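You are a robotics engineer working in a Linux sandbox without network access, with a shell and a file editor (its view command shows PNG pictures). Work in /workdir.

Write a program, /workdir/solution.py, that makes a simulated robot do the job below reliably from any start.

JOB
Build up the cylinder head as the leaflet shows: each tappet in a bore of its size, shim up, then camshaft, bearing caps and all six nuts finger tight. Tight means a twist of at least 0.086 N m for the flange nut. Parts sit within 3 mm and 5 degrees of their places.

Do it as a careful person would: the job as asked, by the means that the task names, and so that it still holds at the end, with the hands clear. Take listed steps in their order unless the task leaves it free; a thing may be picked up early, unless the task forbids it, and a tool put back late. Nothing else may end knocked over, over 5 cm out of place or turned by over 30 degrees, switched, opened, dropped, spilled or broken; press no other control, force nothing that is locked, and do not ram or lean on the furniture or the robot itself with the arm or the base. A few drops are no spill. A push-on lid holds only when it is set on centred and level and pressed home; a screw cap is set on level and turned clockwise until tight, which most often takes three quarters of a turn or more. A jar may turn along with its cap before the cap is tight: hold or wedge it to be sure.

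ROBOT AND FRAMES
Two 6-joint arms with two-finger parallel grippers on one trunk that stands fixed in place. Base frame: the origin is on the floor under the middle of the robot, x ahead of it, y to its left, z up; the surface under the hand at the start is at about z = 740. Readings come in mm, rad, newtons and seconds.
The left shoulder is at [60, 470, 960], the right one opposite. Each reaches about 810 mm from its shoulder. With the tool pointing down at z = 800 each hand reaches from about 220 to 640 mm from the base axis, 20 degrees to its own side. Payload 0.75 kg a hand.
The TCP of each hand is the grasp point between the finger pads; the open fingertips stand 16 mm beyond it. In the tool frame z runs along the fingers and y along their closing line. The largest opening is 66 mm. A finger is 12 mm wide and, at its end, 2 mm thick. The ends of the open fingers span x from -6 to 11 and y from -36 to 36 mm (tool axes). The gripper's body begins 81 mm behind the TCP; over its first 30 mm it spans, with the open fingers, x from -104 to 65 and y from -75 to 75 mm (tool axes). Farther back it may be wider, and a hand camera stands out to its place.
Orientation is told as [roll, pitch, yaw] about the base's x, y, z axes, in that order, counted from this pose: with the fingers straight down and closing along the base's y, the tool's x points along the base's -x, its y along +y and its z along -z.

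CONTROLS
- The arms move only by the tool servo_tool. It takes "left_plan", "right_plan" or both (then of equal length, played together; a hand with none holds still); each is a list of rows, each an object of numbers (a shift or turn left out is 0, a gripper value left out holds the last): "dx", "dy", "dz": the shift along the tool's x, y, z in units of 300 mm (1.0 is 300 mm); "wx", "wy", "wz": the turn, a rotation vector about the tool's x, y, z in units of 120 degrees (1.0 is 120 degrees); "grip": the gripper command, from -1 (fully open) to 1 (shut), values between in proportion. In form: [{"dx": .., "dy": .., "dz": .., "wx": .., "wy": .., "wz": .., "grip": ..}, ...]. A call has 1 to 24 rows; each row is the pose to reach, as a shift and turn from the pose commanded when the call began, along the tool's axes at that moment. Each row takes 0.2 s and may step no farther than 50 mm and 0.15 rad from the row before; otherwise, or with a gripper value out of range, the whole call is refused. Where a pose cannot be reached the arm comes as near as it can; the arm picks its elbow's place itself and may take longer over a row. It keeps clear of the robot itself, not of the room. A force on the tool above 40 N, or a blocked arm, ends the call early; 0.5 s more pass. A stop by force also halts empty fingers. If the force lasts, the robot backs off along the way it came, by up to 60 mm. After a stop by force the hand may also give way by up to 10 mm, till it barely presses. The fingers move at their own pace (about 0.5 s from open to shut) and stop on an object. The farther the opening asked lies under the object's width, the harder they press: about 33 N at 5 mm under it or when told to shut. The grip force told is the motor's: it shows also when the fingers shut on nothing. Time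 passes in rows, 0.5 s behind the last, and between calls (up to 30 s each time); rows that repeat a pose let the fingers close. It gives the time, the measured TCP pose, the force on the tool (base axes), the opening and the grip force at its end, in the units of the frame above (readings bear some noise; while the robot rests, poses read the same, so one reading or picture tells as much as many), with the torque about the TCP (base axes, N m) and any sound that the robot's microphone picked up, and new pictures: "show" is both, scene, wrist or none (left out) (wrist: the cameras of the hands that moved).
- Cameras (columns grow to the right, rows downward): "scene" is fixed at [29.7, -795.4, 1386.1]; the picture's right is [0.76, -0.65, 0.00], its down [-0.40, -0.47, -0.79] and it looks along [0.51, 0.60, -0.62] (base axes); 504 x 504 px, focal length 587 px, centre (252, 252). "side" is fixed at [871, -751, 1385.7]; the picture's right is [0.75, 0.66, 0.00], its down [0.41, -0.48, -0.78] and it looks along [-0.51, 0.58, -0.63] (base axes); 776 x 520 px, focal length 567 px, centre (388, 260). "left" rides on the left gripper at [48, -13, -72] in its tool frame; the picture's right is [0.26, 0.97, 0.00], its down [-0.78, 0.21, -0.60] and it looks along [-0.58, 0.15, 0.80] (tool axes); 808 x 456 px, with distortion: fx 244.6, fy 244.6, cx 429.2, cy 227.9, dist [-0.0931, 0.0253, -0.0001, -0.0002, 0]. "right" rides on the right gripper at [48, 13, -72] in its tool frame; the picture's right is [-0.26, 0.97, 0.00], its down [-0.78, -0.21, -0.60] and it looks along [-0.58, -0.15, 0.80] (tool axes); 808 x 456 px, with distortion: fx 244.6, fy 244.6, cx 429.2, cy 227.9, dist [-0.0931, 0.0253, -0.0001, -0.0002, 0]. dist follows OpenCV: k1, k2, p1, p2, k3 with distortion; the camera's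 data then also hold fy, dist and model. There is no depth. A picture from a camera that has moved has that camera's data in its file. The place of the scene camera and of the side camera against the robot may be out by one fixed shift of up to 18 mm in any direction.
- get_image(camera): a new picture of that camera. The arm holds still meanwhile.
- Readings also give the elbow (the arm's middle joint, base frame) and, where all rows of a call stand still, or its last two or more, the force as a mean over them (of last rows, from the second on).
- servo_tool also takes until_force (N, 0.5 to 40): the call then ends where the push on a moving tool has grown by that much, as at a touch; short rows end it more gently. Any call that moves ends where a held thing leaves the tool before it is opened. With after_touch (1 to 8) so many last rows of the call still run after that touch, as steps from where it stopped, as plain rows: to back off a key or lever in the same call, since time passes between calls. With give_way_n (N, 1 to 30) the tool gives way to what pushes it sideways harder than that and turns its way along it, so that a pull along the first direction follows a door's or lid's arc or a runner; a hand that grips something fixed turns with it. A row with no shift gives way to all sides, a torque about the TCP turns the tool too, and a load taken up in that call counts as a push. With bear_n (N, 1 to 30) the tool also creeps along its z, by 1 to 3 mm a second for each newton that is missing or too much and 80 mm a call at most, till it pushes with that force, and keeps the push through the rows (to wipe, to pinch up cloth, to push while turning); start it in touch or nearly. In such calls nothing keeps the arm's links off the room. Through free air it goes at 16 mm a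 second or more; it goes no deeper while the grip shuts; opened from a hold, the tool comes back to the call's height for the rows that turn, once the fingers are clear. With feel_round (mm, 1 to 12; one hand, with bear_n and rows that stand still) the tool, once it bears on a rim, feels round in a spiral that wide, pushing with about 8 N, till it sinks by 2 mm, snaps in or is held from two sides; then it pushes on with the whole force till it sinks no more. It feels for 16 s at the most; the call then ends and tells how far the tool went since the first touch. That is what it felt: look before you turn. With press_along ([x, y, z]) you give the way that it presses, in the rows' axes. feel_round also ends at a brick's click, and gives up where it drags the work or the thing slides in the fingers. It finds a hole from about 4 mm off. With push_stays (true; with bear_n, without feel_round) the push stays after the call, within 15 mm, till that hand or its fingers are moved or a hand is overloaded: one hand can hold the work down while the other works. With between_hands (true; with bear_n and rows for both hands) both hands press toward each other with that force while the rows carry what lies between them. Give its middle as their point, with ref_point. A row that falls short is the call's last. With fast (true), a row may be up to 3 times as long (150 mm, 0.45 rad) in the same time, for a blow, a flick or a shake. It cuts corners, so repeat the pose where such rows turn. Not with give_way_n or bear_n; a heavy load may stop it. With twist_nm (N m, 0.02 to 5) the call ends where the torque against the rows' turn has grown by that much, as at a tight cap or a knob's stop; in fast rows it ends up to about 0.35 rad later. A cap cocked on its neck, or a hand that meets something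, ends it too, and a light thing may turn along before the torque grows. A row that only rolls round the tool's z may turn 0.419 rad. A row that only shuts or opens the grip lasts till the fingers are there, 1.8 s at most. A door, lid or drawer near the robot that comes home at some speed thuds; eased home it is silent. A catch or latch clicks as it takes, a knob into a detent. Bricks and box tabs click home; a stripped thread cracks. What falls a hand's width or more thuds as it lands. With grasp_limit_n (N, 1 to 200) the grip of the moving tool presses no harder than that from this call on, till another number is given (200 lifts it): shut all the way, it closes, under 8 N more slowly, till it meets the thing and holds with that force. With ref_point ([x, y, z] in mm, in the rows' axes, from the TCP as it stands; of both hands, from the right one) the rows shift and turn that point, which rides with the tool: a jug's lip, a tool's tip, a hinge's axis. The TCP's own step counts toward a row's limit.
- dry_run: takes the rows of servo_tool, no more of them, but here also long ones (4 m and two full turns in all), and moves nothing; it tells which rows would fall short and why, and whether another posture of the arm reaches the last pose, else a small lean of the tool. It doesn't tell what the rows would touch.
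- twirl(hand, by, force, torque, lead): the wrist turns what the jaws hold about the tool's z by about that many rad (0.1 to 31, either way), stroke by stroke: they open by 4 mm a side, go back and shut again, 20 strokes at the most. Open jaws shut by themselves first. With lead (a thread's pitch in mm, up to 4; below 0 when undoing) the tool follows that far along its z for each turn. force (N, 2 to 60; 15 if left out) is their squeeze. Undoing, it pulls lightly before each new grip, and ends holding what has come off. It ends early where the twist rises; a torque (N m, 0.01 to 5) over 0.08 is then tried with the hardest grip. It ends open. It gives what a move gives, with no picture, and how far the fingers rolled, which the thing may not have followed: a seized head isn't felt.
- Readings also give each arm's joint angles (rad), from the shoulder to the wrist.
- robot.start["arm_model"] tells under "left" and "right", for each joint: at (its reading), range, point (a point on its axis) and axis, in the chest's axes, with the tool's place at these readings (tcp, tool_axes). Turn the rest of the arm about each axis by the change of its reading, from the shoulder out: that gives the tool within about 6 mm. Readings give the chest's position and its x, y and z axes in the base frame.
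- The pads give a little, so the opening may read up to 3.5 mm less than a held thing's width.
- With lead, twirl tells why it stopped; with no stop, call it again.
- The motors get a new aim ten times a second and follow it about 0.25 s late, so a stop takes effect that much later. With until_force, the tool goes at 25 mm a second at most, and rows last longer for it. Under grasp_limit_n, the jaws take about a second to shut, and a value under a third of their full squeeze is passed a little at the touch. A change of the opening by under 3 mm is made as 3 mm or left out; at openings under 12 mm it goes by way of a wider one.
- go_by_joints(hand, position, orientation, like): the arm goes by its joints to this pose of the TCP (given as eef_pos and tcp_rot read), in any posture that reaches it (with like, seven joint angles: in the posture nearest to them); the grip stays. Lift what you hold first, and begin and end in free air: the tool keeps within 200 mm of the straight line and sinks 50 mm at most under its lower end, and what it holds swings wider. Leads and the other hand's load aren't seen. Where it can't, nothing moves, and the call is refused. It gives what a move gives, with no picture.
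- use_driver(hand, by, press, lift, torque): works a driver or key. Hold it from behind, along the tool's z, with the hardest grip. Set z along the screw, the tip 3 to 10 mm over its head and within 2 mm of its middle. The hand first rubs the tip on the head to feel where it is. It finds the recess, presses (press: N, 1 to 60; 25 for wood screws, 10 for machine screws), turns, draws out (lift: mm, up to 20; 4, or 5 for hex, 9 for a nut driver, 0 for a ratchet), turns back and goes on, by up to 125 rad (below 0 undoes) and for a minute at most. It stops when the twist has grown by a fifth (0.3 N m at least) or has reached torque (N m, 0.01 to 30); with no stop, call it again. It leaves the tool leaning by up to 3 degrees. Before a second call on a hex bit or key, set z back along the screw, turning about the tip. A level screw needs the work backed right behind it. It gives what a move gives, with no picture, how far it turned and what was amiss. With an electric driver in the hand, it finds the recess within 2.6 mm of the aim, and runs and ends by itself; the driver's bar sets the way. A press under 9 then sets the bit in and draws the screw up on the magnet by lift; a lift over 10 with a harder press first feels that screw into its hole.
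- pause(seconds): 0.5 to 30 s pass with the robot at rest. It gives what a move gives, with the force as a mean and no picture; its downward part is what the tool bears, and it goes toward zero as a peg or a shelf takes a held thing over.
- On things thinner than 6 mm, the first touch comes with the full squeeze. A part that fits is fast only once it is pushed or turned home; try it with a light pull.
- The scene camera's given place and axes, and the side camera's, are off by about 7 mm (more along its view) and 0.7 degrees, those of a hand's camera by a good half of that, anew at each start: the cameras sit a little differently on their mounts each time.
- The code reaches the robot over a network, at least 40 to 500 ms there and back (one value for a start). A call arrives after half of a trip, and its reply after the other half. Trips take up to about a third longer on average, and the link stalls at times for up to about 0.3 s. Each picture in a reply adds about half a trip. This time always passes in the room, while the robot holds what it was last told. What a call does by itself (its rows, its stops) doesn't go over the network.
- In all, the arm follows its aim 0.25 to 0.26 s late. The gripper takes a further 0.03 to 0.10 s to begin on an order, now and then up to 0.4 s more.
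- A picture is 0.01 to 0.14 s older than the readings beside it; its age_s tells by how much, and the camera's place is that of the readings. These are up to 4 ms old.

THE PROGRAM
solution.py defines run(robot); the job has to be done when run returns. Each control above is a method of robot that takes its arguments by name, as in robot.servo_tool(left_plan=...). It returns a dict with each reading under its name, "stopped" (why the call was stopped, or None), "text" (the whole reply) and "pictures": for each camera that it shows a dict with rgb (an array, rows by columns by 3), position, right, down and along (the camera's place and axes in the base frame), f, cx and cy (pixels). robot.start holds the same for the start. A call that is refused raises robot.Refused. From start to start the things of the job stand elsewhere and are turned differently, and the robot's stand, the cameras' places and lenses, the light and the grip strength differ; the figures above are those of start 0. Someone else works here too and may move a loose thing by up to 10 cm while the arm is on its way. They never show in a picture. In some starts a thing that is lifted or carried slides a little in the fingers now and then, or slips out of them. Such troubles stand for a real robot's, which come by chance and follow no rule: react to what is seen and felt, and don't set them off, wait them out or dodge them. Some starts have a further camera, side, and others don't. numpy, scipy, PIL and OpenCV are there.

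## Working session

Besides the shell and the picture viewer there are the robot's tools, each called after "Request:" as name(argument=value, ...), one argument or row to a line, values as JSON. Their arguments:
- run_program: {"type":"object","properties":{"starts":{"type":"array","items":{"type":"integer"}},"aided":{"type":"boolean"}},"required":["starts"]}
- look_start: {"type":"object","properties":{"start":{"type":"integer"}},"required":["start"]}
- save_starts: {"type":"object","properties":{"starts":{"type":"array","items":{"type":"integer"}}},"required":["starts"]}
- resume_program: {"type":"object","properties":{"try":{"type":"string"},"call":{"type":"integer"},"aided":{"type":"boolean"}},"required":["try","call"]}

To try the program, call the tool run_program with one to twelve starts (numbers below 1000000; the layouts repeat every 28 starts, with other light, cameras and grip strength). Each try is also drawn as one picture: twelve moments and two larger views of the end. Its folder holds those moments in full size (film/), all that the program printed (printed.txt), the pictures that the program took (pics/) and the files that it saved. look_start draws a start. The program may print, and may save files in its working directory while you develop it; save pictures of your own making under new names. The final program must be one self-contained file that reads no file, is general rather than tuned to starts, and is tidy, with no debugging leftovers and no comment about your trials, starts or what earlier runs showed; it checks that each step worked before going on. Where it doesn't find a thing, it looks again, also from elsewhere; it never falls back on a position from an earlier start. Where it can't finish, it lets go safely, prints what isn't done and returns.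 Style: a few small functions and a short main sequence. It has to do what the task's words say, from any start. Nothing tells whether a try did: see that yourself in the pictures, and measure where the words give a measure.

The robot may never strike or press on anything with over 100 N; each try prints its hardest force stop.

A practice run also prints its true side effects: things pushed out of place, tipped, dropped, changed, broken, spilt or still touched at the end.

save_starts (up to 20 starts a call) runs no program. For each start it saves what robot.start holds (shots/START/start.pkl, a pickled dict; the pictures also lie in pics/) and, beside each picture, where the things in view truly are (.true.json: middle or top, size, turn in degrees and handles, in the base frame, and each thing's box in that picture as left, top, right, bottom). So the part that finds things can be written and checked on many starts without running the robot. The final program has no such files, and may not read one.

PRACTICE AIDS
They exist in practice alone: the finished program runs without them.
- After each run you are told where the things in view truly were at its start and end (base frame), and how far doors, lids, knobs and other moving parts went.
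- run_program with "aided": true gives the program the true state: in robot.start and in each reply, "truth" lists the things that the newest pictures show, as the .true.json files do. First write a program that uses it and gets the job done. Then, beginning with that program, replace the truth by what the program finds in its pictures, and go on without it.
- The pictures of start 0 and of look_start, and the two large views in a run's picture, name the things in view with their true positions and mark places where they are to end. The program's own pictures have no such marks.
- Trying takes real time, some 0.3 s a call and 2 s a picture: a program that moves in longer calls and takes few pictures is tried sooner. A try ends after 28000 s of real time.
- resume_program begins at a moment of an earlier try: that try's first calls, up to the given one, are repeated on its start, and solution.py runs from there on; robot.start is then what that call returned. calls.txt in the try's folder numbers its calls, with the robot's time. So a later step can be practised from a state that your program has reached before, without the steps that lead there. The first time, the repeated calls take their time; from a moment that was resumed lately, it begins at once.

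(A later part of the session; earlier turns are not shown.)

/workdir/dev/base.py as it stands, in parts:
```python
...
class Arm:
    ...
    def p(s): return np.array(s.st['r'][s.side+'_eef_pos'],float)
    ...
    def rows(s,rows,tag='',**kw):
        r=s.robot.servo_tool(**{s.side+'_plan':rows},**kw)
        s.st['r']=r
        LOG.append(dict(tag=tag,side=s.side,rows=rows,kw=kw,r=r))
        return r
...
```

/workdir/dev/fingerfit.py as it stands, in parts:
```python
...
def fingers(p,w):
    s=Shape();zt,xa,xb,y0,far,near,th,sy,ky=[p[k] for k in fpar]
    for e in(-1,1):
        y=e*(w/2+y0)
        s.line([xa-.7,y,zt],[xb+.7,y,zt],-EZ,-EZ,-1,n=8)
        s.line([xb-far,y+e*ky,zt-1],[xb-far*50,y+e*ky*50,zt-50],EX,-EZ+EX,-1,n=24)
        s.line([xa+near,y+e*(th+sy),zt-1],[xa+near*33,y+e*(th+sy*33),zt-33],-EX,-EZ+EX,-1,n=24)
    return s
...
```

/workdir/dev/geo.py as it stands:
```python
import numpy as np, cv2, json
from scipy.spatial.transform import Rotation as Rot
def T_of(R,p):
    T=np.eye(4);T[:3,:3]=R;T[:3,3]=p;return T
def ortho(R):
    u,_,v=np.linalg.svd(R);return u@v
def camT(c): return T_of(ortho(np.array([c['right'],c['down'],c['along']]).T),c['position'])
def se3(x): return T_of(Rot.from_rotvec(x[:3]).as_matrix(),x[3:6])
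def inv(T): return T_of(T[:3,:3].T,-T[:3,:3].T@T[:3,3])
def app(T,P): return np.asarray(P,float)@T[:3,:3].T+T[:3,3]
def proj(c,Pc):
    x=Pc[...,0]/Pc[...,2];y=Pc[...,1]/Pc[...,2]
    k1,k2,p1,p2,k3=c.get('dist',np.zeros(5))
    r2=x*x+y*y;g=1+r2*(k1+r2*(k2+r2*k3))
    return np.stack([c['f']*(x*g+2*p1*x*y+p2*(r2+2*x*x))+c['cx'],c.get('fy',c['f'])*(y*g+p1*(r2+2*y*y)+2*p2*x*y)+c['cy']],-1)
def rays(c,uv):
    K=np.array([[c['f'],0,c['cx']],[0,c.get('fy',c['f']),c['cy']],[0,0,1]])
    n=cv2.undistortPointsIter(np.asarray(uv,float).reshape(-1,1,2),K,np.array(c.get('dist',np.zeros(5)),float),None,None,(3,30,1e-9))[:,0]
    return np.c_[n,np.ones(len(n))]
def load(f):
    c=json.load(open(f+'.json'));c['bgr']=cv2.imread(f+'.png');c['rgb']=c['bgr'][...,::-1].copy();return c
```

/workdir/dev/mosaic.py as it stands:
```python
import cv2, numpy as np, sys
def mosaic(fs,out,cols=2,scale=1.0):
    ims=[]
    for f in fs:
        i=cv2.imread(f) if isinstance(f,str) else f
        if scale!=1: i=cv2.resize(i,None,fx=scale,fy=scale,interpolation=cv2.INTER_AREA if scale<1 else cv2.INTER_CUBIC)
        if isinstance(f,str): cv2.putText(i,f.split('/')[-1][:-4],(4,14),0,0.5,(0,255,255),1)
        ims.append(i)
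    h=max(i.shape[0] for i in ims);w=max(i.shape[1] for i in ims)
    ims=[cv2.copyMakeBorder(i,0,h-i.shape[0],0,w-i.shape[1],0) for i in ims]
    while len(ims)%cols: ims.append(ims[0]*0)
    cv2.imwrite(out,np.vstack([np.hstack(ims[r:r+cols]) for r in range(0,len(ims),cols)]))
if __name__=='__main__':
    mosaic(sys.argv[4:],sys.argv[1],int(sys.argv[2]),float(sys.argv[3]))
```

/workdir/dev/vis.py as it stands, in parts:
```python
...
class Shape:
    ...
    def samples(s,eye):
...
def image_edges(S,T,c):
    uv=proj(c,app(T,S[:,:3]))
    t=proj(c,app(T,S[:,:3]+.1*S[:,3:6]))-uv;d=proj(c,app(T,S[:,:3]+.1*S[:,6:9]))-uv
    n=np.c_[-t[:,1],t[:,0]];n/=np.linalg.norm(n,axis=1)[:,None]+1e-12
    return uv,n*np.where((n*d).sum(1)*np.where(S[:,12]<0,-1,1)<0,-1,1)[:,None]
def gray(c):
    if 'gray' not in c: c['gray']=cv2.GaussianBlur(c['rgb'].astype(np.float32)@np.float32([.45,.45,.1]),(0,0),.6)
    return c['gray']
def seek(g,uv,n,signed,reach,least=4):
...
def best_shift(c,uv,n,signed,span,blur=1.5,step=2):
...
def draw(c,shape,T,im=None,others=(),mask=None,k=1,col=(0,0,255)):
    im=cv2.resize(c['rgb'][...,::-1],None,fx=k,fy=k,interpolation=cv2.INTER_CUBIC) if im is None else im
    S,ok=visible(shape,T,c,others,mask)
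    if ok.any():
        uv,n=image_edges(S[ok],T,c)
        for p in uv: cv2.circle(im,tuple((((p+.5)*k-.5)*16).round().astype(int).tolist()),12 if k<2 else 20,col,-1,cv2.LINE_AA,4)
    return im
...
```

View /workdir/tmp/a.png

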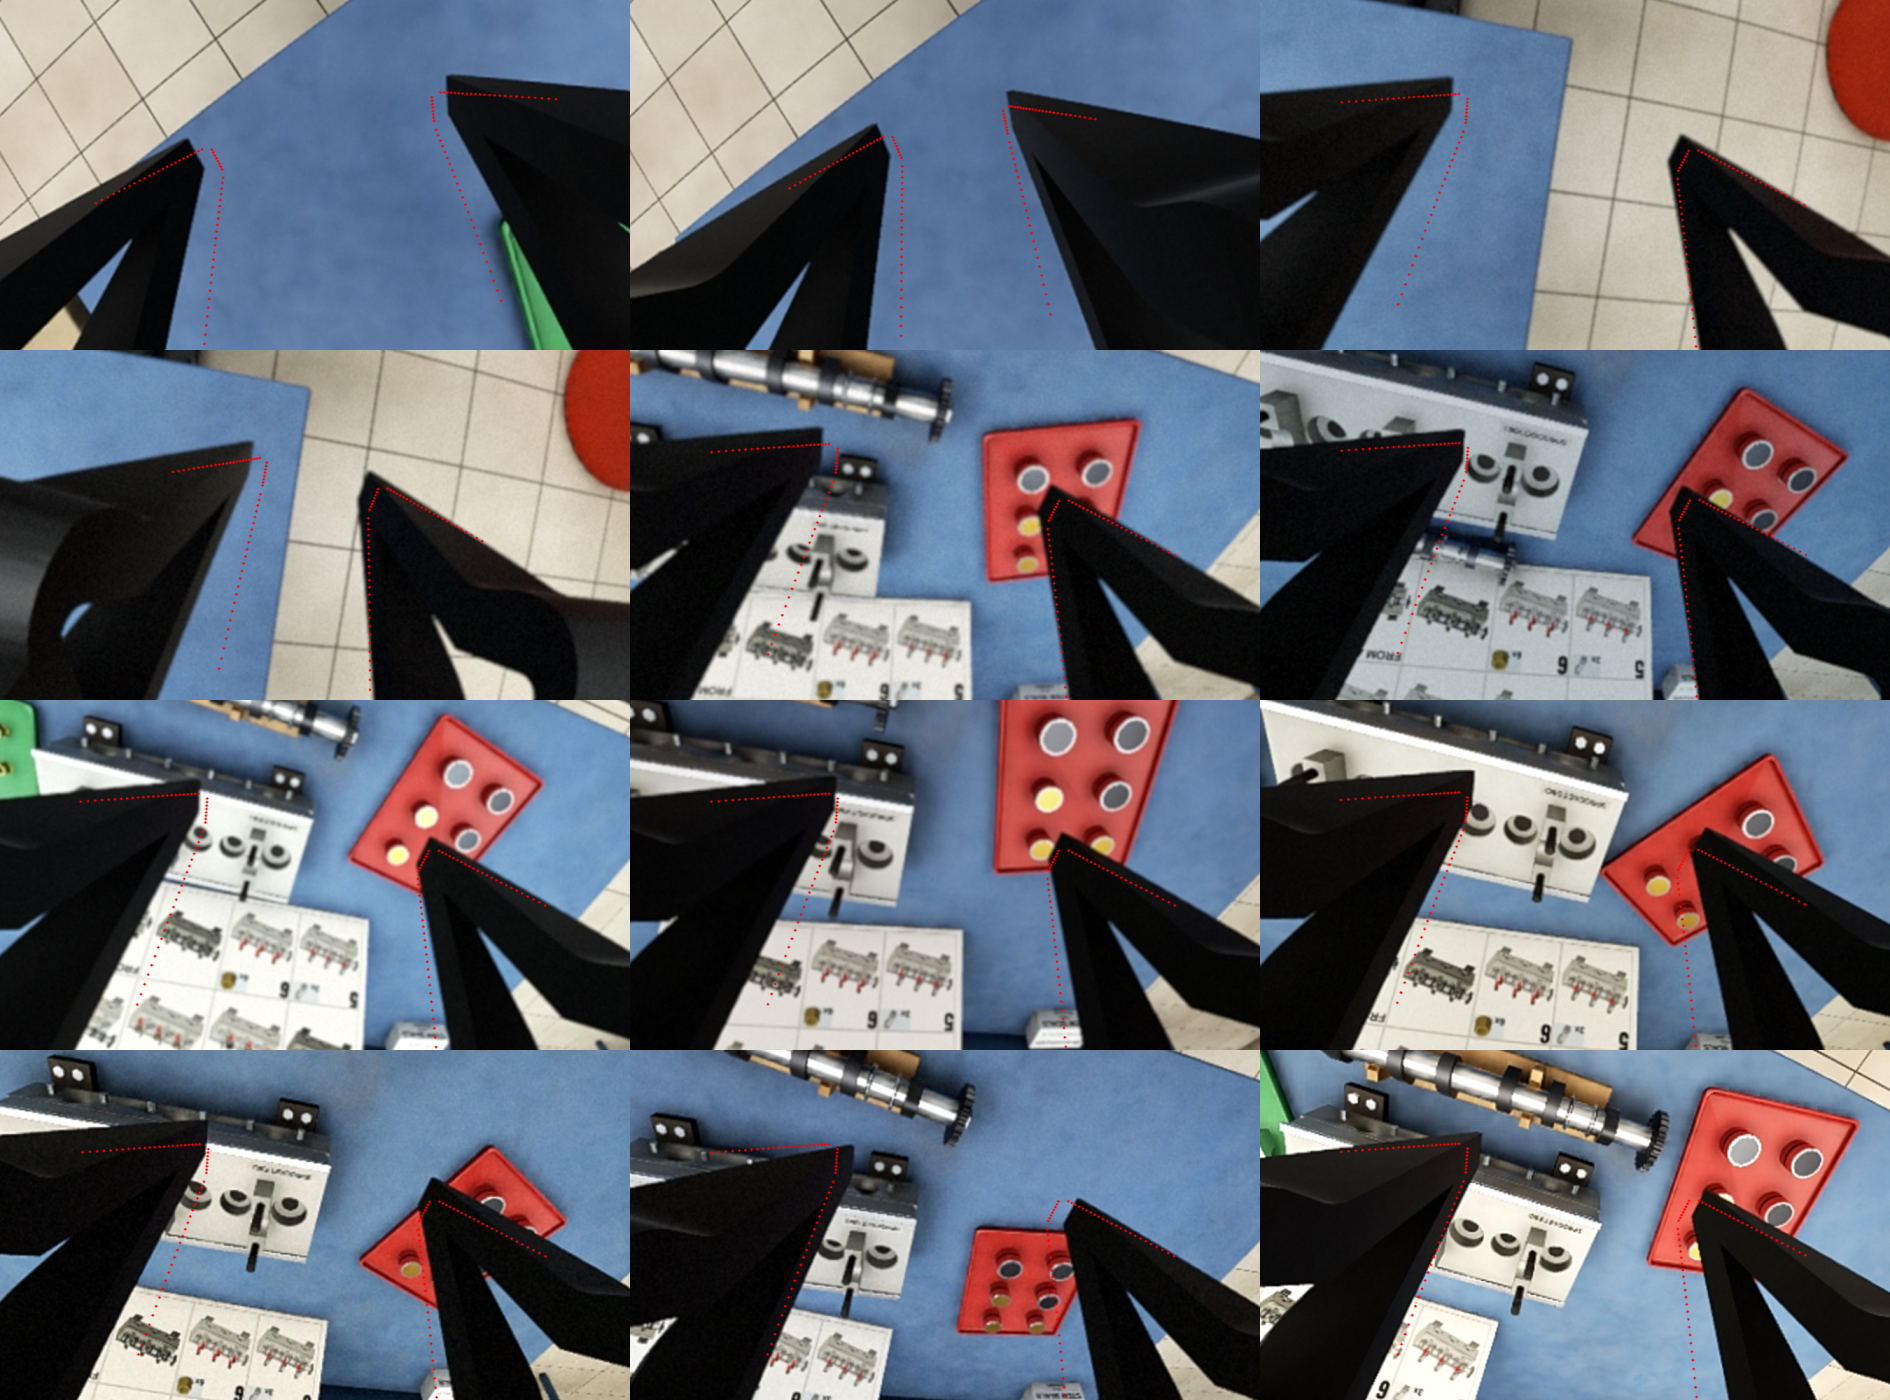

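```bash
cd /workdir; cat > tmp/t.py <<'E'
import sys;sys.path.insert(0,'dev')
from fingerfit import *
from mosaic import mosaic
obs=pickle.load(open('tmp/fobs.pkl','rb'))
groups=sorted(set(o[3] for o in obs));gi={g:i for i,g in enumerate(groups)}
nom={s:T_of(ortho(np.median([inv(o[1])[:3,:3] for o in obs if o[4]==s],0)),np.median([inv(o[1])[:3,3] for o in obs if o[4]==s],0)) for s in('left','right')}
print({s:nom[s][:3].round(4).tolist() for s in nom})
for o in obs: o[0]['gray']=cv2.GaussianBlur(np.minimum(o[0]['rgb'].max(2),130).astype(np.float32),(0,0),.7)
keys=list(fpar);p=dict(fpar);p.update(xa=8,xb=-2,y0=1,ky=.06)
X=np.zeros((len(groups),6))
for c,T,w,g,side in obs:
    if w<65: continue
    T=inv(nom[side]);S=fingers(p,w).samples(0);uv,n=image_edges(S,T,c);d,sc=best_shift(c,uv,n,S[:,12]!=0,30,blur=3,step=1)
    X[gi[g],3:5]=d*100/244
for reach in (12,12,8,8,5,5,3,3,2):
    Js=[];offs=[];ws=[]
    for c,T,w,g,side in obs:
        T=se3(X[gi[g]])@inv(nom[side]);S=fingers(p,w).samples(0);uv,n=image_edges(S,T,c);off,st=seek(gray(c),uv,n,S[:,12]!=0,reach)
        J=np.zeros((len(S),len(keys)+X.size))
        for j,k in enumerate(keys): J[:,j]=((proj(c,app(T,fingers({**p,k:p[k]+1e-4},w).samples(0)[:,:3]))-uv)*n).sum(1)*1e4
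        J[:,len(keys)+6*gi[g]:][:,:6]=np.stack([((proj(c,app(se3(d*1e-4)@T,S[:,:3]))-uv)*n).sum(1)*1e4 for d in np.eye(6)],1)
        Js.append(J);offs.append(off);ws.append(np.minimum(st/20,1))
    J=np.vstack(Js);off=np.concatenate(offs);w0=np.concatenate(ws);x=np.zeros(J.shape[1])
    pr=np.r_[[1e-3]*len(keys),np.tile([1/.005**2]*3+[1/2.5**2]*3,len(groups))]*.7**2;x0=np.r_[np.zeros(len(keys)),X.ravel()]
    for it in range(6):
        w=w0/(1+((off-J@x)/(reach/4))**2);x=np.linalg.solve(J.T@(w[:,None]*J)+np.diag(pr),J.T@(w*off)-pr*x0)
    for j,k in enumerate(keys):p[k]+=x[j]
    X+=x[len(keys):].reshape(-1,6)
    print(reach,np.median(np.abs(off-J@x)).round(3),{k:round(float(v),3) for k,v in p.items()})
print(X.mean(0),X.std(0),np.abs(X).max(0))
ims=[draw(c,fingers(p,w),se3(X[gi[g]])@inv(nom[side]),k=2)[200:700,400:1300] for c,T,w,g,side in obs[:24:2]]
mosaic(ims,'tmp/a.png',3,.7)
E
python3 tmp/t.py
```

```text
{'left': [[0.2561, -0.7759, -0.5766, 47.8946], [0.9667, 0.2053, 0.1531, -12.6301], [-0.0004, -0.5965, 0.8026, -71.4518]], 'right': [[-0.2561, -0.7759, -0.5765, 47.4159], [0.9666, -0.2057, -0.1526, 12.8327], [-0.0002, -0.5963, 0.8028, -72.2112]]}
12 0.19 {'zt': 16.635, 'xa': 7.845, 'xb': -1.618, 'y0': 0.213, 'far': 0.357, 'near': 0.208, 'th': 3.158, 'sy': 0.41, 'ky': 0.097}
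12 0.164 {'zt': 17.093, 'xa': 7.782, 'xb': -1.604, 'y0': 0.181, 'far': 0.358, 'near': 0.211, 'th': 2.797, 'sy': 0.407, 'ky': 0.099}
8 0.157 {'zt': 17.051, 'xa': 7.755, 'xb': -1.6, 'y0': 0.177, 'far': 0.359, 'near': 0.211, 'th': 2.876, 'sy': 0.407, 'ky': 0.099}
8 0.156 {'zt': 17.046, 'xa': 7.76, 'xb': -1.597, 'y0': 0.176, 'far': 0.359, 'near': 0.211, 'th': 2.867, 'sy': 0.407, 'ky': 0.099}
5 0.153 {'zt': 17.006, 'xa': 7.756, 'xb': -1.593, 'y0': 0.173, 'far': 0.359, 'near': 0.211, 'th': 2.882, 'sy': 0.409, 'ky': 0.099}
5 0.152 {'zt': 17.006, 'xa': 7.759, 'xb': -1.592, 'y0': 0.173, 'far': 0.359, 'near': 0.211, 'th': 2.872, 'sy': 0.409, 'ky': 0.099}
3 0.151 {'zt': 16.952, 'xa': 7.76, 'xb': -1.576, 'y0': 0.163, 'far': 0.36, 'near': 0.211, 'th': 2.908, 'sy': 0.41, 'ky': 0.099}
3 0.149 {'zt': 16.952, 'xa': 7.762, 'xb': -1.577, 'y0': 0.164, 'far': 0.359, 'near': 0.211, 'th': 2.904, 'sy': 0.41, 'ky': 0.099}
2 0.145 {'zt': 16.812, 'xa': 7.806, 'xb': -1.531, 'y0': 0.151, 'far': 0.36, 'near': 0.21, 'th': 2.883, 'sy': 0.412, 'ky': 0.099}
[-6.63537952e-05 -6.04273240e-04 -4.36212673e-04 -4.78235838e-01
  7.02783860e-02  4.31266451e-02] [3.76252001e-03 3.10072185e-03 4.68737705e-03 2.34689539e+00
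 2.26089659e+00 4.58584372e+00] [8.44402141e-03 8.52874136e-03 1.55072472e-02 5.52008114e+00
 5.53473463e+00 1.24538096e+01]
```

View /workdir/tmp/a.png

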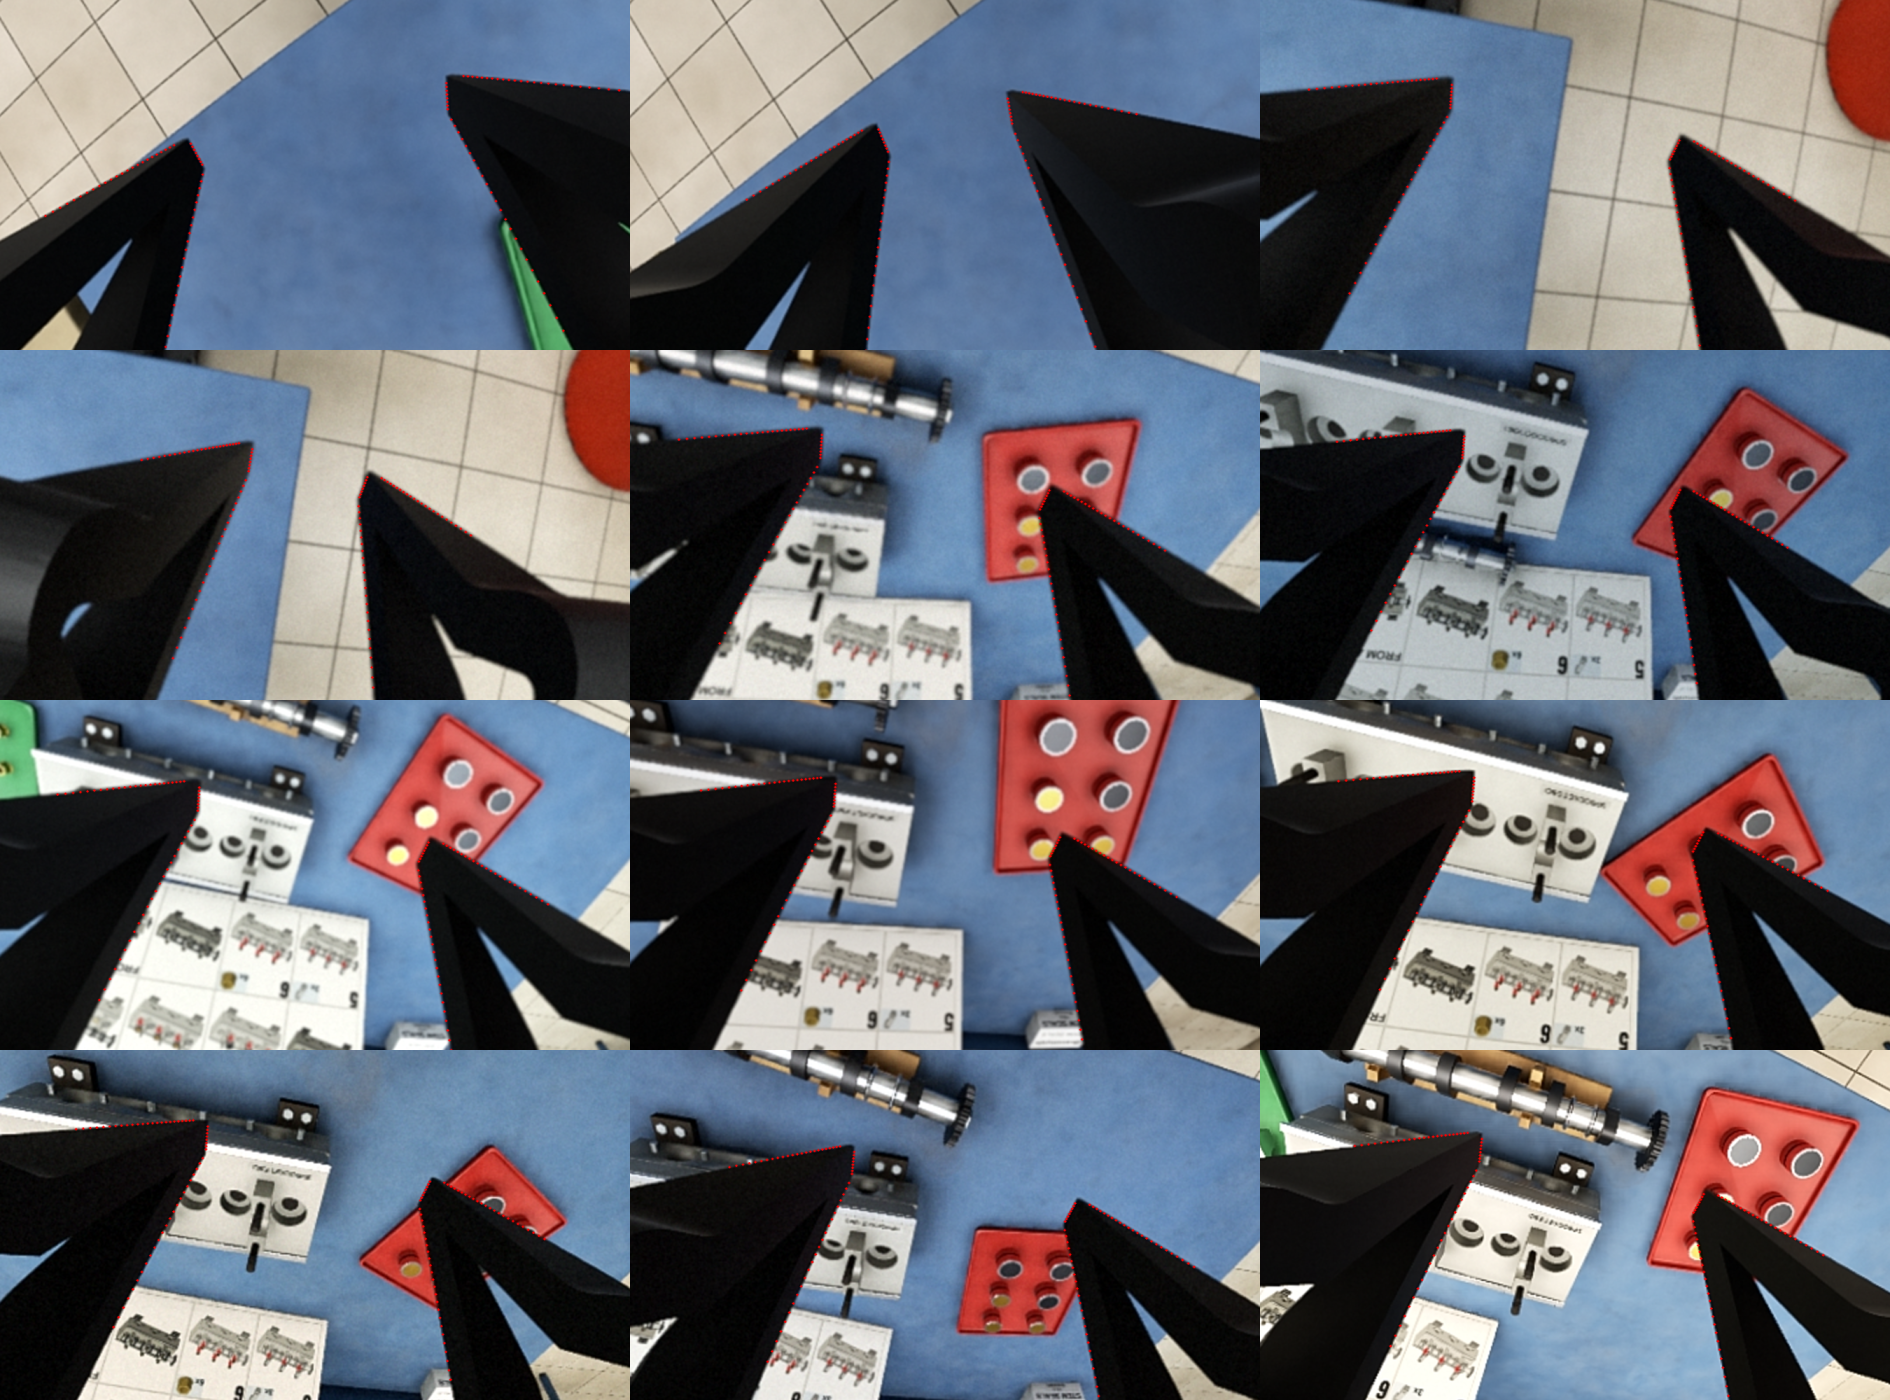

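```bash
cd /workdir; cat > dev/feas.py <<'E'
from geo import *
import pickle
R0=np.diag([-1.,1.,-1.])
SH={'left':np.array([60,470,960.]),'right':np.array([60,-470,960.])}
def Rz(a):return Rot.from_euler('z',a).as_matrix()
def Ry(a):return Rot.from_euler('y',a).as_matrix()
def Rx(a):return Rot.from_euler('x',a).as_matrix()
def aim(az,tilt,skew=0): return Rz(np.radians(az))@Rx(np.radians(skew))@Ry(np.radians(-tilt))@R0
def grip_pts(w):
    P=[]
    for s in np.r_[np.arange(0,64,2.),70,80,90]:
        xs=np.linspace(-1.5-.36*min(s,60),7.8+.21*min(s,60)+(8 if 48<s<70 else 0),7)
        for e in(-1,1):
            for y in np.linspace(w/2+.1*s,w/2+2.3+.41*min(s,48),3): P+=[[x,e*y,16.5-s] for x in xs]
    P+=[[x,y,z] for x in(-22,0,25) for y in np.linspace(-77,77,15) for z in(-81,-100)]
    P+=[[x,y,z] for x in(-30,30) for y in (-35,0,35) for z in np.arange(-100,-220,-15)]
    P+=[[x,y,z] for x,z in((47,-80),(57,-70),(66,-80),(57,-90),(35,-80)) for y in(-24,-12,0,12,24)]
    P+=[[x,y,z] for x,z in((-50,-112),(-75,-102),(-104,-90),(-115,-115)) for y in(-25,0,25)]
    return np.array(P)
def dbox(P,lo,hi):
    q=np.maximum(lo-P,P-hi);return np.linalg.norm(np.maximum(q,0),axis=-1)+np.minimum(q.max(-1),0)
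def dcyl(P,c,r,top):
    q=np.stack([np.hypot(P[...,0]-c[0],P[...,1]-c[1])-r,P[...,2]-top],-1);return np.linalg.norm(np.maximum(q,0),axis=-1)+np.minimum(q.max(-1),0)
def clear_head(P):
    d=dbox(P,np.array([-146,-60,-80]),np.array([146,60,3]))
    for u in(-92,0,92):
        d=np.minimum(d,dbox(P,np.array([u-8,-32,-9]),np.array([u+8,32,29])))
        for v in(-23,23): d=np.minimum(d,dcyl(P,(u,v),4,61.3))
    return d.min(-1)
def reach(side,p,R): return np.linalg.norm(p-200*R[...,2]-SH[side],axis=-1)
if __name__=='__main__':
    lay=pickle.load(open('tmp/layouts.pkl','rb'))
    Hr=Rz(np.pi/2)
    tabs={}
    for skew in (0,-8,8,-15,15):
      for du,r in((26,16.5),(-26,14)):
        G=grip_pts(2*r+3);rows=[]
        for az in range(-180,180,5):
            for tilt in range(-60,61,5):
                R=aim(az,tilt,skew)
                tip=np.array([du,0,27-3-7.]);p=tip-Hr.T@R@np.array([3,0,14.5])
                rows.append((az,tilt,clear_head(p+G@(Hr.T@R).T),*p,*R[:,2]))
        tabs[du,skew]=np.array(rows)
    for skews in((0,),(0,-8,8),(0,-8,8,-15,15)):
      print('skews',skews)
      for s,(H,th) in lay.items():
        o=[]
        for u in(-92,0,92):
            for du in(-26,26):
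                t=np.vstack([tabs[du,k] for k in skews]);p=H[:3,3]+(t[:,3:6]+[u,0,0])@Hr.T;b=(-99,)
                for side in SH:
                    ok=np.linalg.norm(p-200*t[:,6:9]-SH[side],axis=1)<594
                    if ok.any():
                        sc=np.where(ok,np.minimum(t[:,2],2.5)-np.abs(t[:,1])*1e-3,-99);i=sc.argmax();b=max(b,(sc[i],side[0],t[i,0],t[i,1],t[i,2]))
                o.append('%s az%4d t%3d c%4.1f'%b[1:])
        if len(skews)==1 or s in(3,6,8,11,12,13,14,16,18,21,23,25,27): print('%2d'%s,' | '.join(o))
E
time python3 dev/feas.py
```

```text
skews (0,)
 0 r az-100 t  0 c 3.3 | r az  80 t  0 c 3.7 | r az-100 t  0 c 3.3 | r az  80 t  0 c 3.7 | r az-100 t  0 c 3.3 | l az -65 t 30 c 4.8
 1 r az-100 t  0 c 3.3 | r az  80 t  0 c 3.7 | r az-100 t  0 c 3.3 | r az  80 t  0 c 3.7 | r az-100 t  0 c 3.3 | r az  80 t  0 c 3.7
 2 r az-100 t  0 c 3.3 | r az  80 t  0 c 3.7 | r az-100 t  0 c 3.3 | l az -80 t 10 c 5.5 | r az-120 t-15 c 2.8 | l az  80 t  0 c 3.7
 3 r az-100 t  0 c 3.3 | r az  80 t  0 c 3.7 | r az-100 t  0 c 3.3 | l az 120 t-35 c 3.5 | r az-120 t-15 c 2.8 | l az -75 t 20 c 6.8
 4 r az-100 t  0 c 3.3 | r az  80 t  0 c 3.7 | r az-105 t -5 c 4.7 | l az  80 t  0 c 3.7 | l az-100 t  0 c 3.3 | l az  80 t  0 c 3.7
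 5 r az-100 t  0 c 3.3 | r az  80 t  0 c 3.7 | r az-100 t  0 c 3.3 | l az -60 t 35 c 3.7 | r az-115 t-10 c 3.2 | l az 110 t-15 c 5.2
 6 r az-100 t  0 c 3.3 | l az -60 t 50 c 1.0 | r az-120 t-15 c 2.8 | l az -65 t 30 c 4.8 | r az-125 t-30 c 3.6 | l az -85 t 15 c 9.9
 7 r az-105 t -5 c 4.7 | l az -65 t 25 c 4.0 | r az-120 t-20 c 3.6 | l az -95 t 10 c 7.5 | l az-100 t  0 c 3.3 | l az  80 t  0 c 3.7
 8 r az-100 t  0 c 3.3 | r az  90 t  5 c 1.5 | r az-115 t-10 c 3.2 | l az -65 t 35 c 4.8 | r az-125 t-25 c 3.0 | l az 115 t-15 c 3.3
 9 r az-100 t  0 c 3.3 | r az  80 t  0 c 3.7 | r az-100 t  0 c 3.3 | r az  80 t  0 c 3.7 | r az-100 t  0 c 3.3 | l az -85 t 15 c 9.9
10 r az-100 t  0 c 3.3 | l az 110 t-25 c 2.6 | r az-120 t-20 c 3.6 | l az -90 t 10 c 9.3 | l az-100 t  0 c 3.3 | l az  80 t  0 c 3.7
11 r az-100 t  0 c 3.3 | r az -50 t 40 c 1.3 | r az-120 t-15 c 2.8 | r az 155 t-60 c-2.5 | r az-125 t-25 c 3.0 | l az 120 t-40 c 3.6
12 r az-120 t-15 c 2.8 | r az 155 t-60 c-2.5 | r az-125 t-30 c 3.6 | l az -65 t 40 c 4.8 | r az  60 t 50 c 1.0 | l az -70 t 25 c 3.1
13 r az-100 t  0 c 3.3 | r az -40 t 50 c-0.4 | r az-120 t-15 c 2.8 | l az -65 t 35 c 4.8 | r az-125 t-30 c 3.6 | l az 110 t-15 c 5.2
14 r az-115 t-10 c 3.2 | r az 150 t-50 c-2.2 | r az-125 t-25 c 3.0 | l az 155 t-60 c-2.5 | r az-120 t-40 c 4.8 | l az 120 t-35 c 3.5
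15 r az-100 t  0 c 3.3 | l az -65 t 25 c 4.0 | r az-120 t-20 c 3.6 | l az -95 t 10 c 7.5 | l az-100 t  0 c 3.3 | l az  80 t  0 c 3.7
16 r az-100 t  0 c 3.3 | r az  80 t  0 c 3.7 | r az-105 t -5 c 4.7 | l az -60 t 50 c 1.0 | r az-120 t-20 c 3.6 | l az -65 t 30 c 4.8
17 r az-100 t  0 c 3.3 | r az  80 t  0 c 3.7 | r az-115 t-10 c 3.2 | l az 110 t-10 c 4.1 | r az-125 t-25 c 3.0 | l az  80 t  0 c 3.7
18 r az-115 t-10 c 3.2 | l az -65 t 45 c 4.8 | r az-125 t-25 c 3.0 | l az -65 t 25 c 4.0 | r az  60 t 50 c 1.0 | l az -80 t 10 c 5.5
19 r az-100 t  0 c 3.3 | r az  80 t  0 c 3.7 | r az-100 t  0 c 3.3 | r az  80 t  0 c 3.7 | r az-115 t-10 c 3.2 | l az  80 t  0 c 3.7
20 r az-100 t  0 c 3.3 | r az  80 t  0 c 3.7 | r az-100 t  0 c 3.3 | l az -65 t 35 c 4.8 | r az-120 t-15 c 2.8 | l az -70 t 15 c 3.8
21 r az-125 t-25 c 3.0 | l az -60 t 45 c 3.9 | r az-120 t-40 c 4.8 | l az 120 t-25 c 3.3 | l az-155 t-60 c-0.5 | l az -75 t 15 c 5.7
22 r az-100 t  0 c 3.3 | r az  80 t  0 c 3.7 | r az-100 t  0 c 3.3 | r az  80 t  0 c 3.7 | r az-100 t  0 c 3.3 | l az -75 t 10 c 2.6
23 r az-105 t -5 c 4.7 | r az  85 t 20 c-2.2 | r az-120 t-20 c 3.6 | l az 125 t-45 c 2.0 | r az-125 t-35 c 3.6 | l az -65 t 30 c 4.8
24 r az-100 t  0 c 3.3 | r az  80 t  0 c 3.7 | r az-100 t  0 c 3.3 | r az  80 t  0 c 3.7 | r az-100 t  0 c 3.3 | r az  80 t  0 c 3.7
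25 r az-120 t-15 c 2.8 | r az -20 t 60 c-3.3 | r az-125 t-30 c 3.6 | l az -60 t 40 c 3.8 | r az  55 t 50 c 0.6 | l az -65 t 25 c 4.0
26 r az-100 t  0 c 3.3 | r az  80 t  0 c 3.7 | r az-100 t  0 c 3.3 | l az -80 t 20 c 8.8 | r az-115 t-10 c 3.2 | l az  80 t  0 c 3.7
27 r az-120 t-15 c 2.8 | r az -20 t 60 c-3.3 | r az-125 t-30 c 3.6 | l az -65 t 40 c 4.8 | r az  55 t 50 c 0.6 | l az -70 t 25 c 3.1
skews (0, -8, 8)
 3 r az-100 t  0 c 3.3 | r az  80 t  0 c 3.7 | r az-100 t  0 c 3.3 | r az  85 t  0 c 5.9 | r az  75 t 10 c 2.5 | l az  85 t-15 c 8.1
 6 r az-100 t  0 c 3.3 | r az  85 t  0 c 5.9 | r az  75 t 10 c 2.5 | l az 110 t-25 c 6.2 | r az-125 t-30 c 3.6 | l az  70 t -5 c 2.7
 8 r az-100 t  0 c 3.3 | r az  80 t  0 c 4.4 | r az -80 t  0 c 4.2 | l az 115 t-30 c 4.8 | r az-125 t-25 c 3.0 | l az 115 t-15 c 3.3
11 r az-100 t  0 c 3.3 | r az  80 t  0 c 4.4 | r az  75 t 10 c 2.5 | r az  80 t 20 c-1.7 | r az-125 t-25 c 3.0 | l az 120 t-40 c 3.6
12 r az  75 t 10 c 2.5 | r az 160 t-60 c-2.0 | r az-120 t-25 c 3.6 | l az 115 t-35 c 4.8 | r az  65 t 50 c 4.9 | l az  95 t-20 c 7.8
13 r az-100 t  0 c 3.3 | r az  80 t  0 c 4.4 | r az  75 t 10 c 2.5 | l az 110 t-30 c 6.1 | r az-120 t-25 c 3.6 | l az  90 t-10 c 8.5
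14 r az  90 t  5 c 5.1 | r az  80 t 15 c-1.1 | r az  65 t 20 c 2.7 | l az 120 t-55 c 0.7 | r az-125 t-35 c 3.3 | l az 120 t-35 c 3.5
16 r az-100 t  0 c 3.3 | r az  80 t  0 c 3.7 | r az -85 t  0 c 3.9 | l az 110 t-50 c 2.7 | r az-120 t-20 c 3.6 | l az 110 t-25 c 6.2
18 r az  90 t  5 c 5.1 | l az 110 t-40 c 4.2 | r az-125 t-25 c 3.0 | l az 100 t-20 c 7.8 | r az-115 t-45 c 6.1 | l az  80 t  0 c 4.4
21 r az  65 t 20 c 2.7 | l az -60 t 45 c 3.9 | r az-125 t-35 c 3.3 | l az 120 t-25 c 3.3 | l az  20 t 60 c 0.2 | l az  85 t -5 c 8.8
23 r az -85 t  0 c 3.9 | r az  90 t 10 c 0.7 | r az  70 t 15 c 3.1 | l az 115 t-45 c 5.0 | r az-125 t-30 c 2.9 | l az 110 t-25 c 6.2
25 r az-110 t-10 c 3.0 | r az  80 t 25 c-2.1 | r az-125 t-30 c 3.6 | l az 115 t-35 c 4.8 | r az  65 t 50 c 4.9 | l az 100 t-20 c 7.8
27 r az-110 t-10 c 3.0 | r az  80 t 25 c-2.1 | r az-125 t-30 c 3.6 | l az 110 t-35 c 5.0 | r az-115 t-50 c 5.1 | l az  95 t-20 c 7.8
skews (0, -8, 8, -15, 15)
 3 r az-100 t  0 c 3.3 | r az  80 t  0 c 3.7 | r az-100 t  0 c 3.3 | r az  85 t  0 c 5.9 | r az 110 t  0 c 3.8 | l az  65 t -5 c 3.7
 6 r az-100 t  0 c 3.3 | r az  85 t  0 c 5.9 | r az 110 t  0 c 3.8 | l az 110 t-25 c 6.2 | r az-115 t-25 c 4.7 | l az  65 t  0 c 2.6
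 8 r az-100 t  0 c 3.3 | r az  80 t  0 c 4.4 | r az -80 t  0 c 4.2 | l az 115 t-30 c 4.8 | r az  70 t 20 c 3.4 | l az  65 t  0 c 2.6
11 r az-100 t  0 c 3.3 | r az  80 t  0 c 4.4 | r az  90 t  0 c 3.3 | r az  65 t 15 c 0.8 | r az-115 t-20 c 3.2 | l az 105 t-35 c 4.7
12 r az  90 t  0 c 3.3 | r az  65 t 15 c 0.8 | r az-120 t-25 c 3.6 | l az 115 t-35 c 4.8 | r az  55 t 45 c 2.9 | l az  90 t-10 c 6.1
13 r az-100 t  0 c 3.3 | r az  80 t  0 c 4.4 | r az  90 t  0 c 3.3 | l az 110 t-30 c 6.1 | r az-120 t-25 c 3.6 | l az  65 t  0 c 2.6
14 r az  90 t  0 c 3.3 | r az  85 t  5 c 3.5 | r az  75 t 15 c 3.8 | l az 110 t-55 c 3.3 | r az-125 t-35 c 3.3 | l az 100 t-30 c 4.9
16 r az-100 t  0 c 3.3 | r az  80 t  0 c 3.7 | r az -85 t  0 c 3.9 | r az  95 t  0 c 5.5 | r az -90 t-10 c 6.7 | l az 110 t-25 c 6.2
18 r az  90 t  0 c 3.3 | l az 110 t-40 c 4.2 | r az-115 t-20 c 3.2 | l az  85 t-15 c 5.8 | l az -95 t  5 c 3.4 | l az  80 t  0 c 4.4
21 r az  75 t 15 c 3.8 | l az 110 t-40 c 4.5 | r az-125 t-35 c 3.3 | l az  90 t-20 c 5.4 | l az 110 t-10 c 2.4 | l az  65 t  0 c 2.6
23 r az -85 t  0 c 3.9 | r az  80 t  0 c 4.9 | r az -85 t -5 c 7.1 | l az 115 t-45 c 5.0 | r az-125 t-30 c 2.9 | l az 105 t-20 c 5.4
25 r az 110 t  0 c 3.8 | r az  70 t 20 c 0.3 | r az  65 t 25 c 2.7 | l az 115 t-35 c 4.8 | r az  65 t 50 c 4.9 | l az  80 t-15 c 5.8
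27 r az 110 t  0 c 3.8 | r az  70 t 20 c 0.3 | r az  65 t 25 c 2.7 | l az 110 t-30 c 4.9 | r az-115 t-50 c 5.1 | l az  80 t-10 c 6.1
real	0m23.732s
user	0m23.444s
sys	0m0.102s
```

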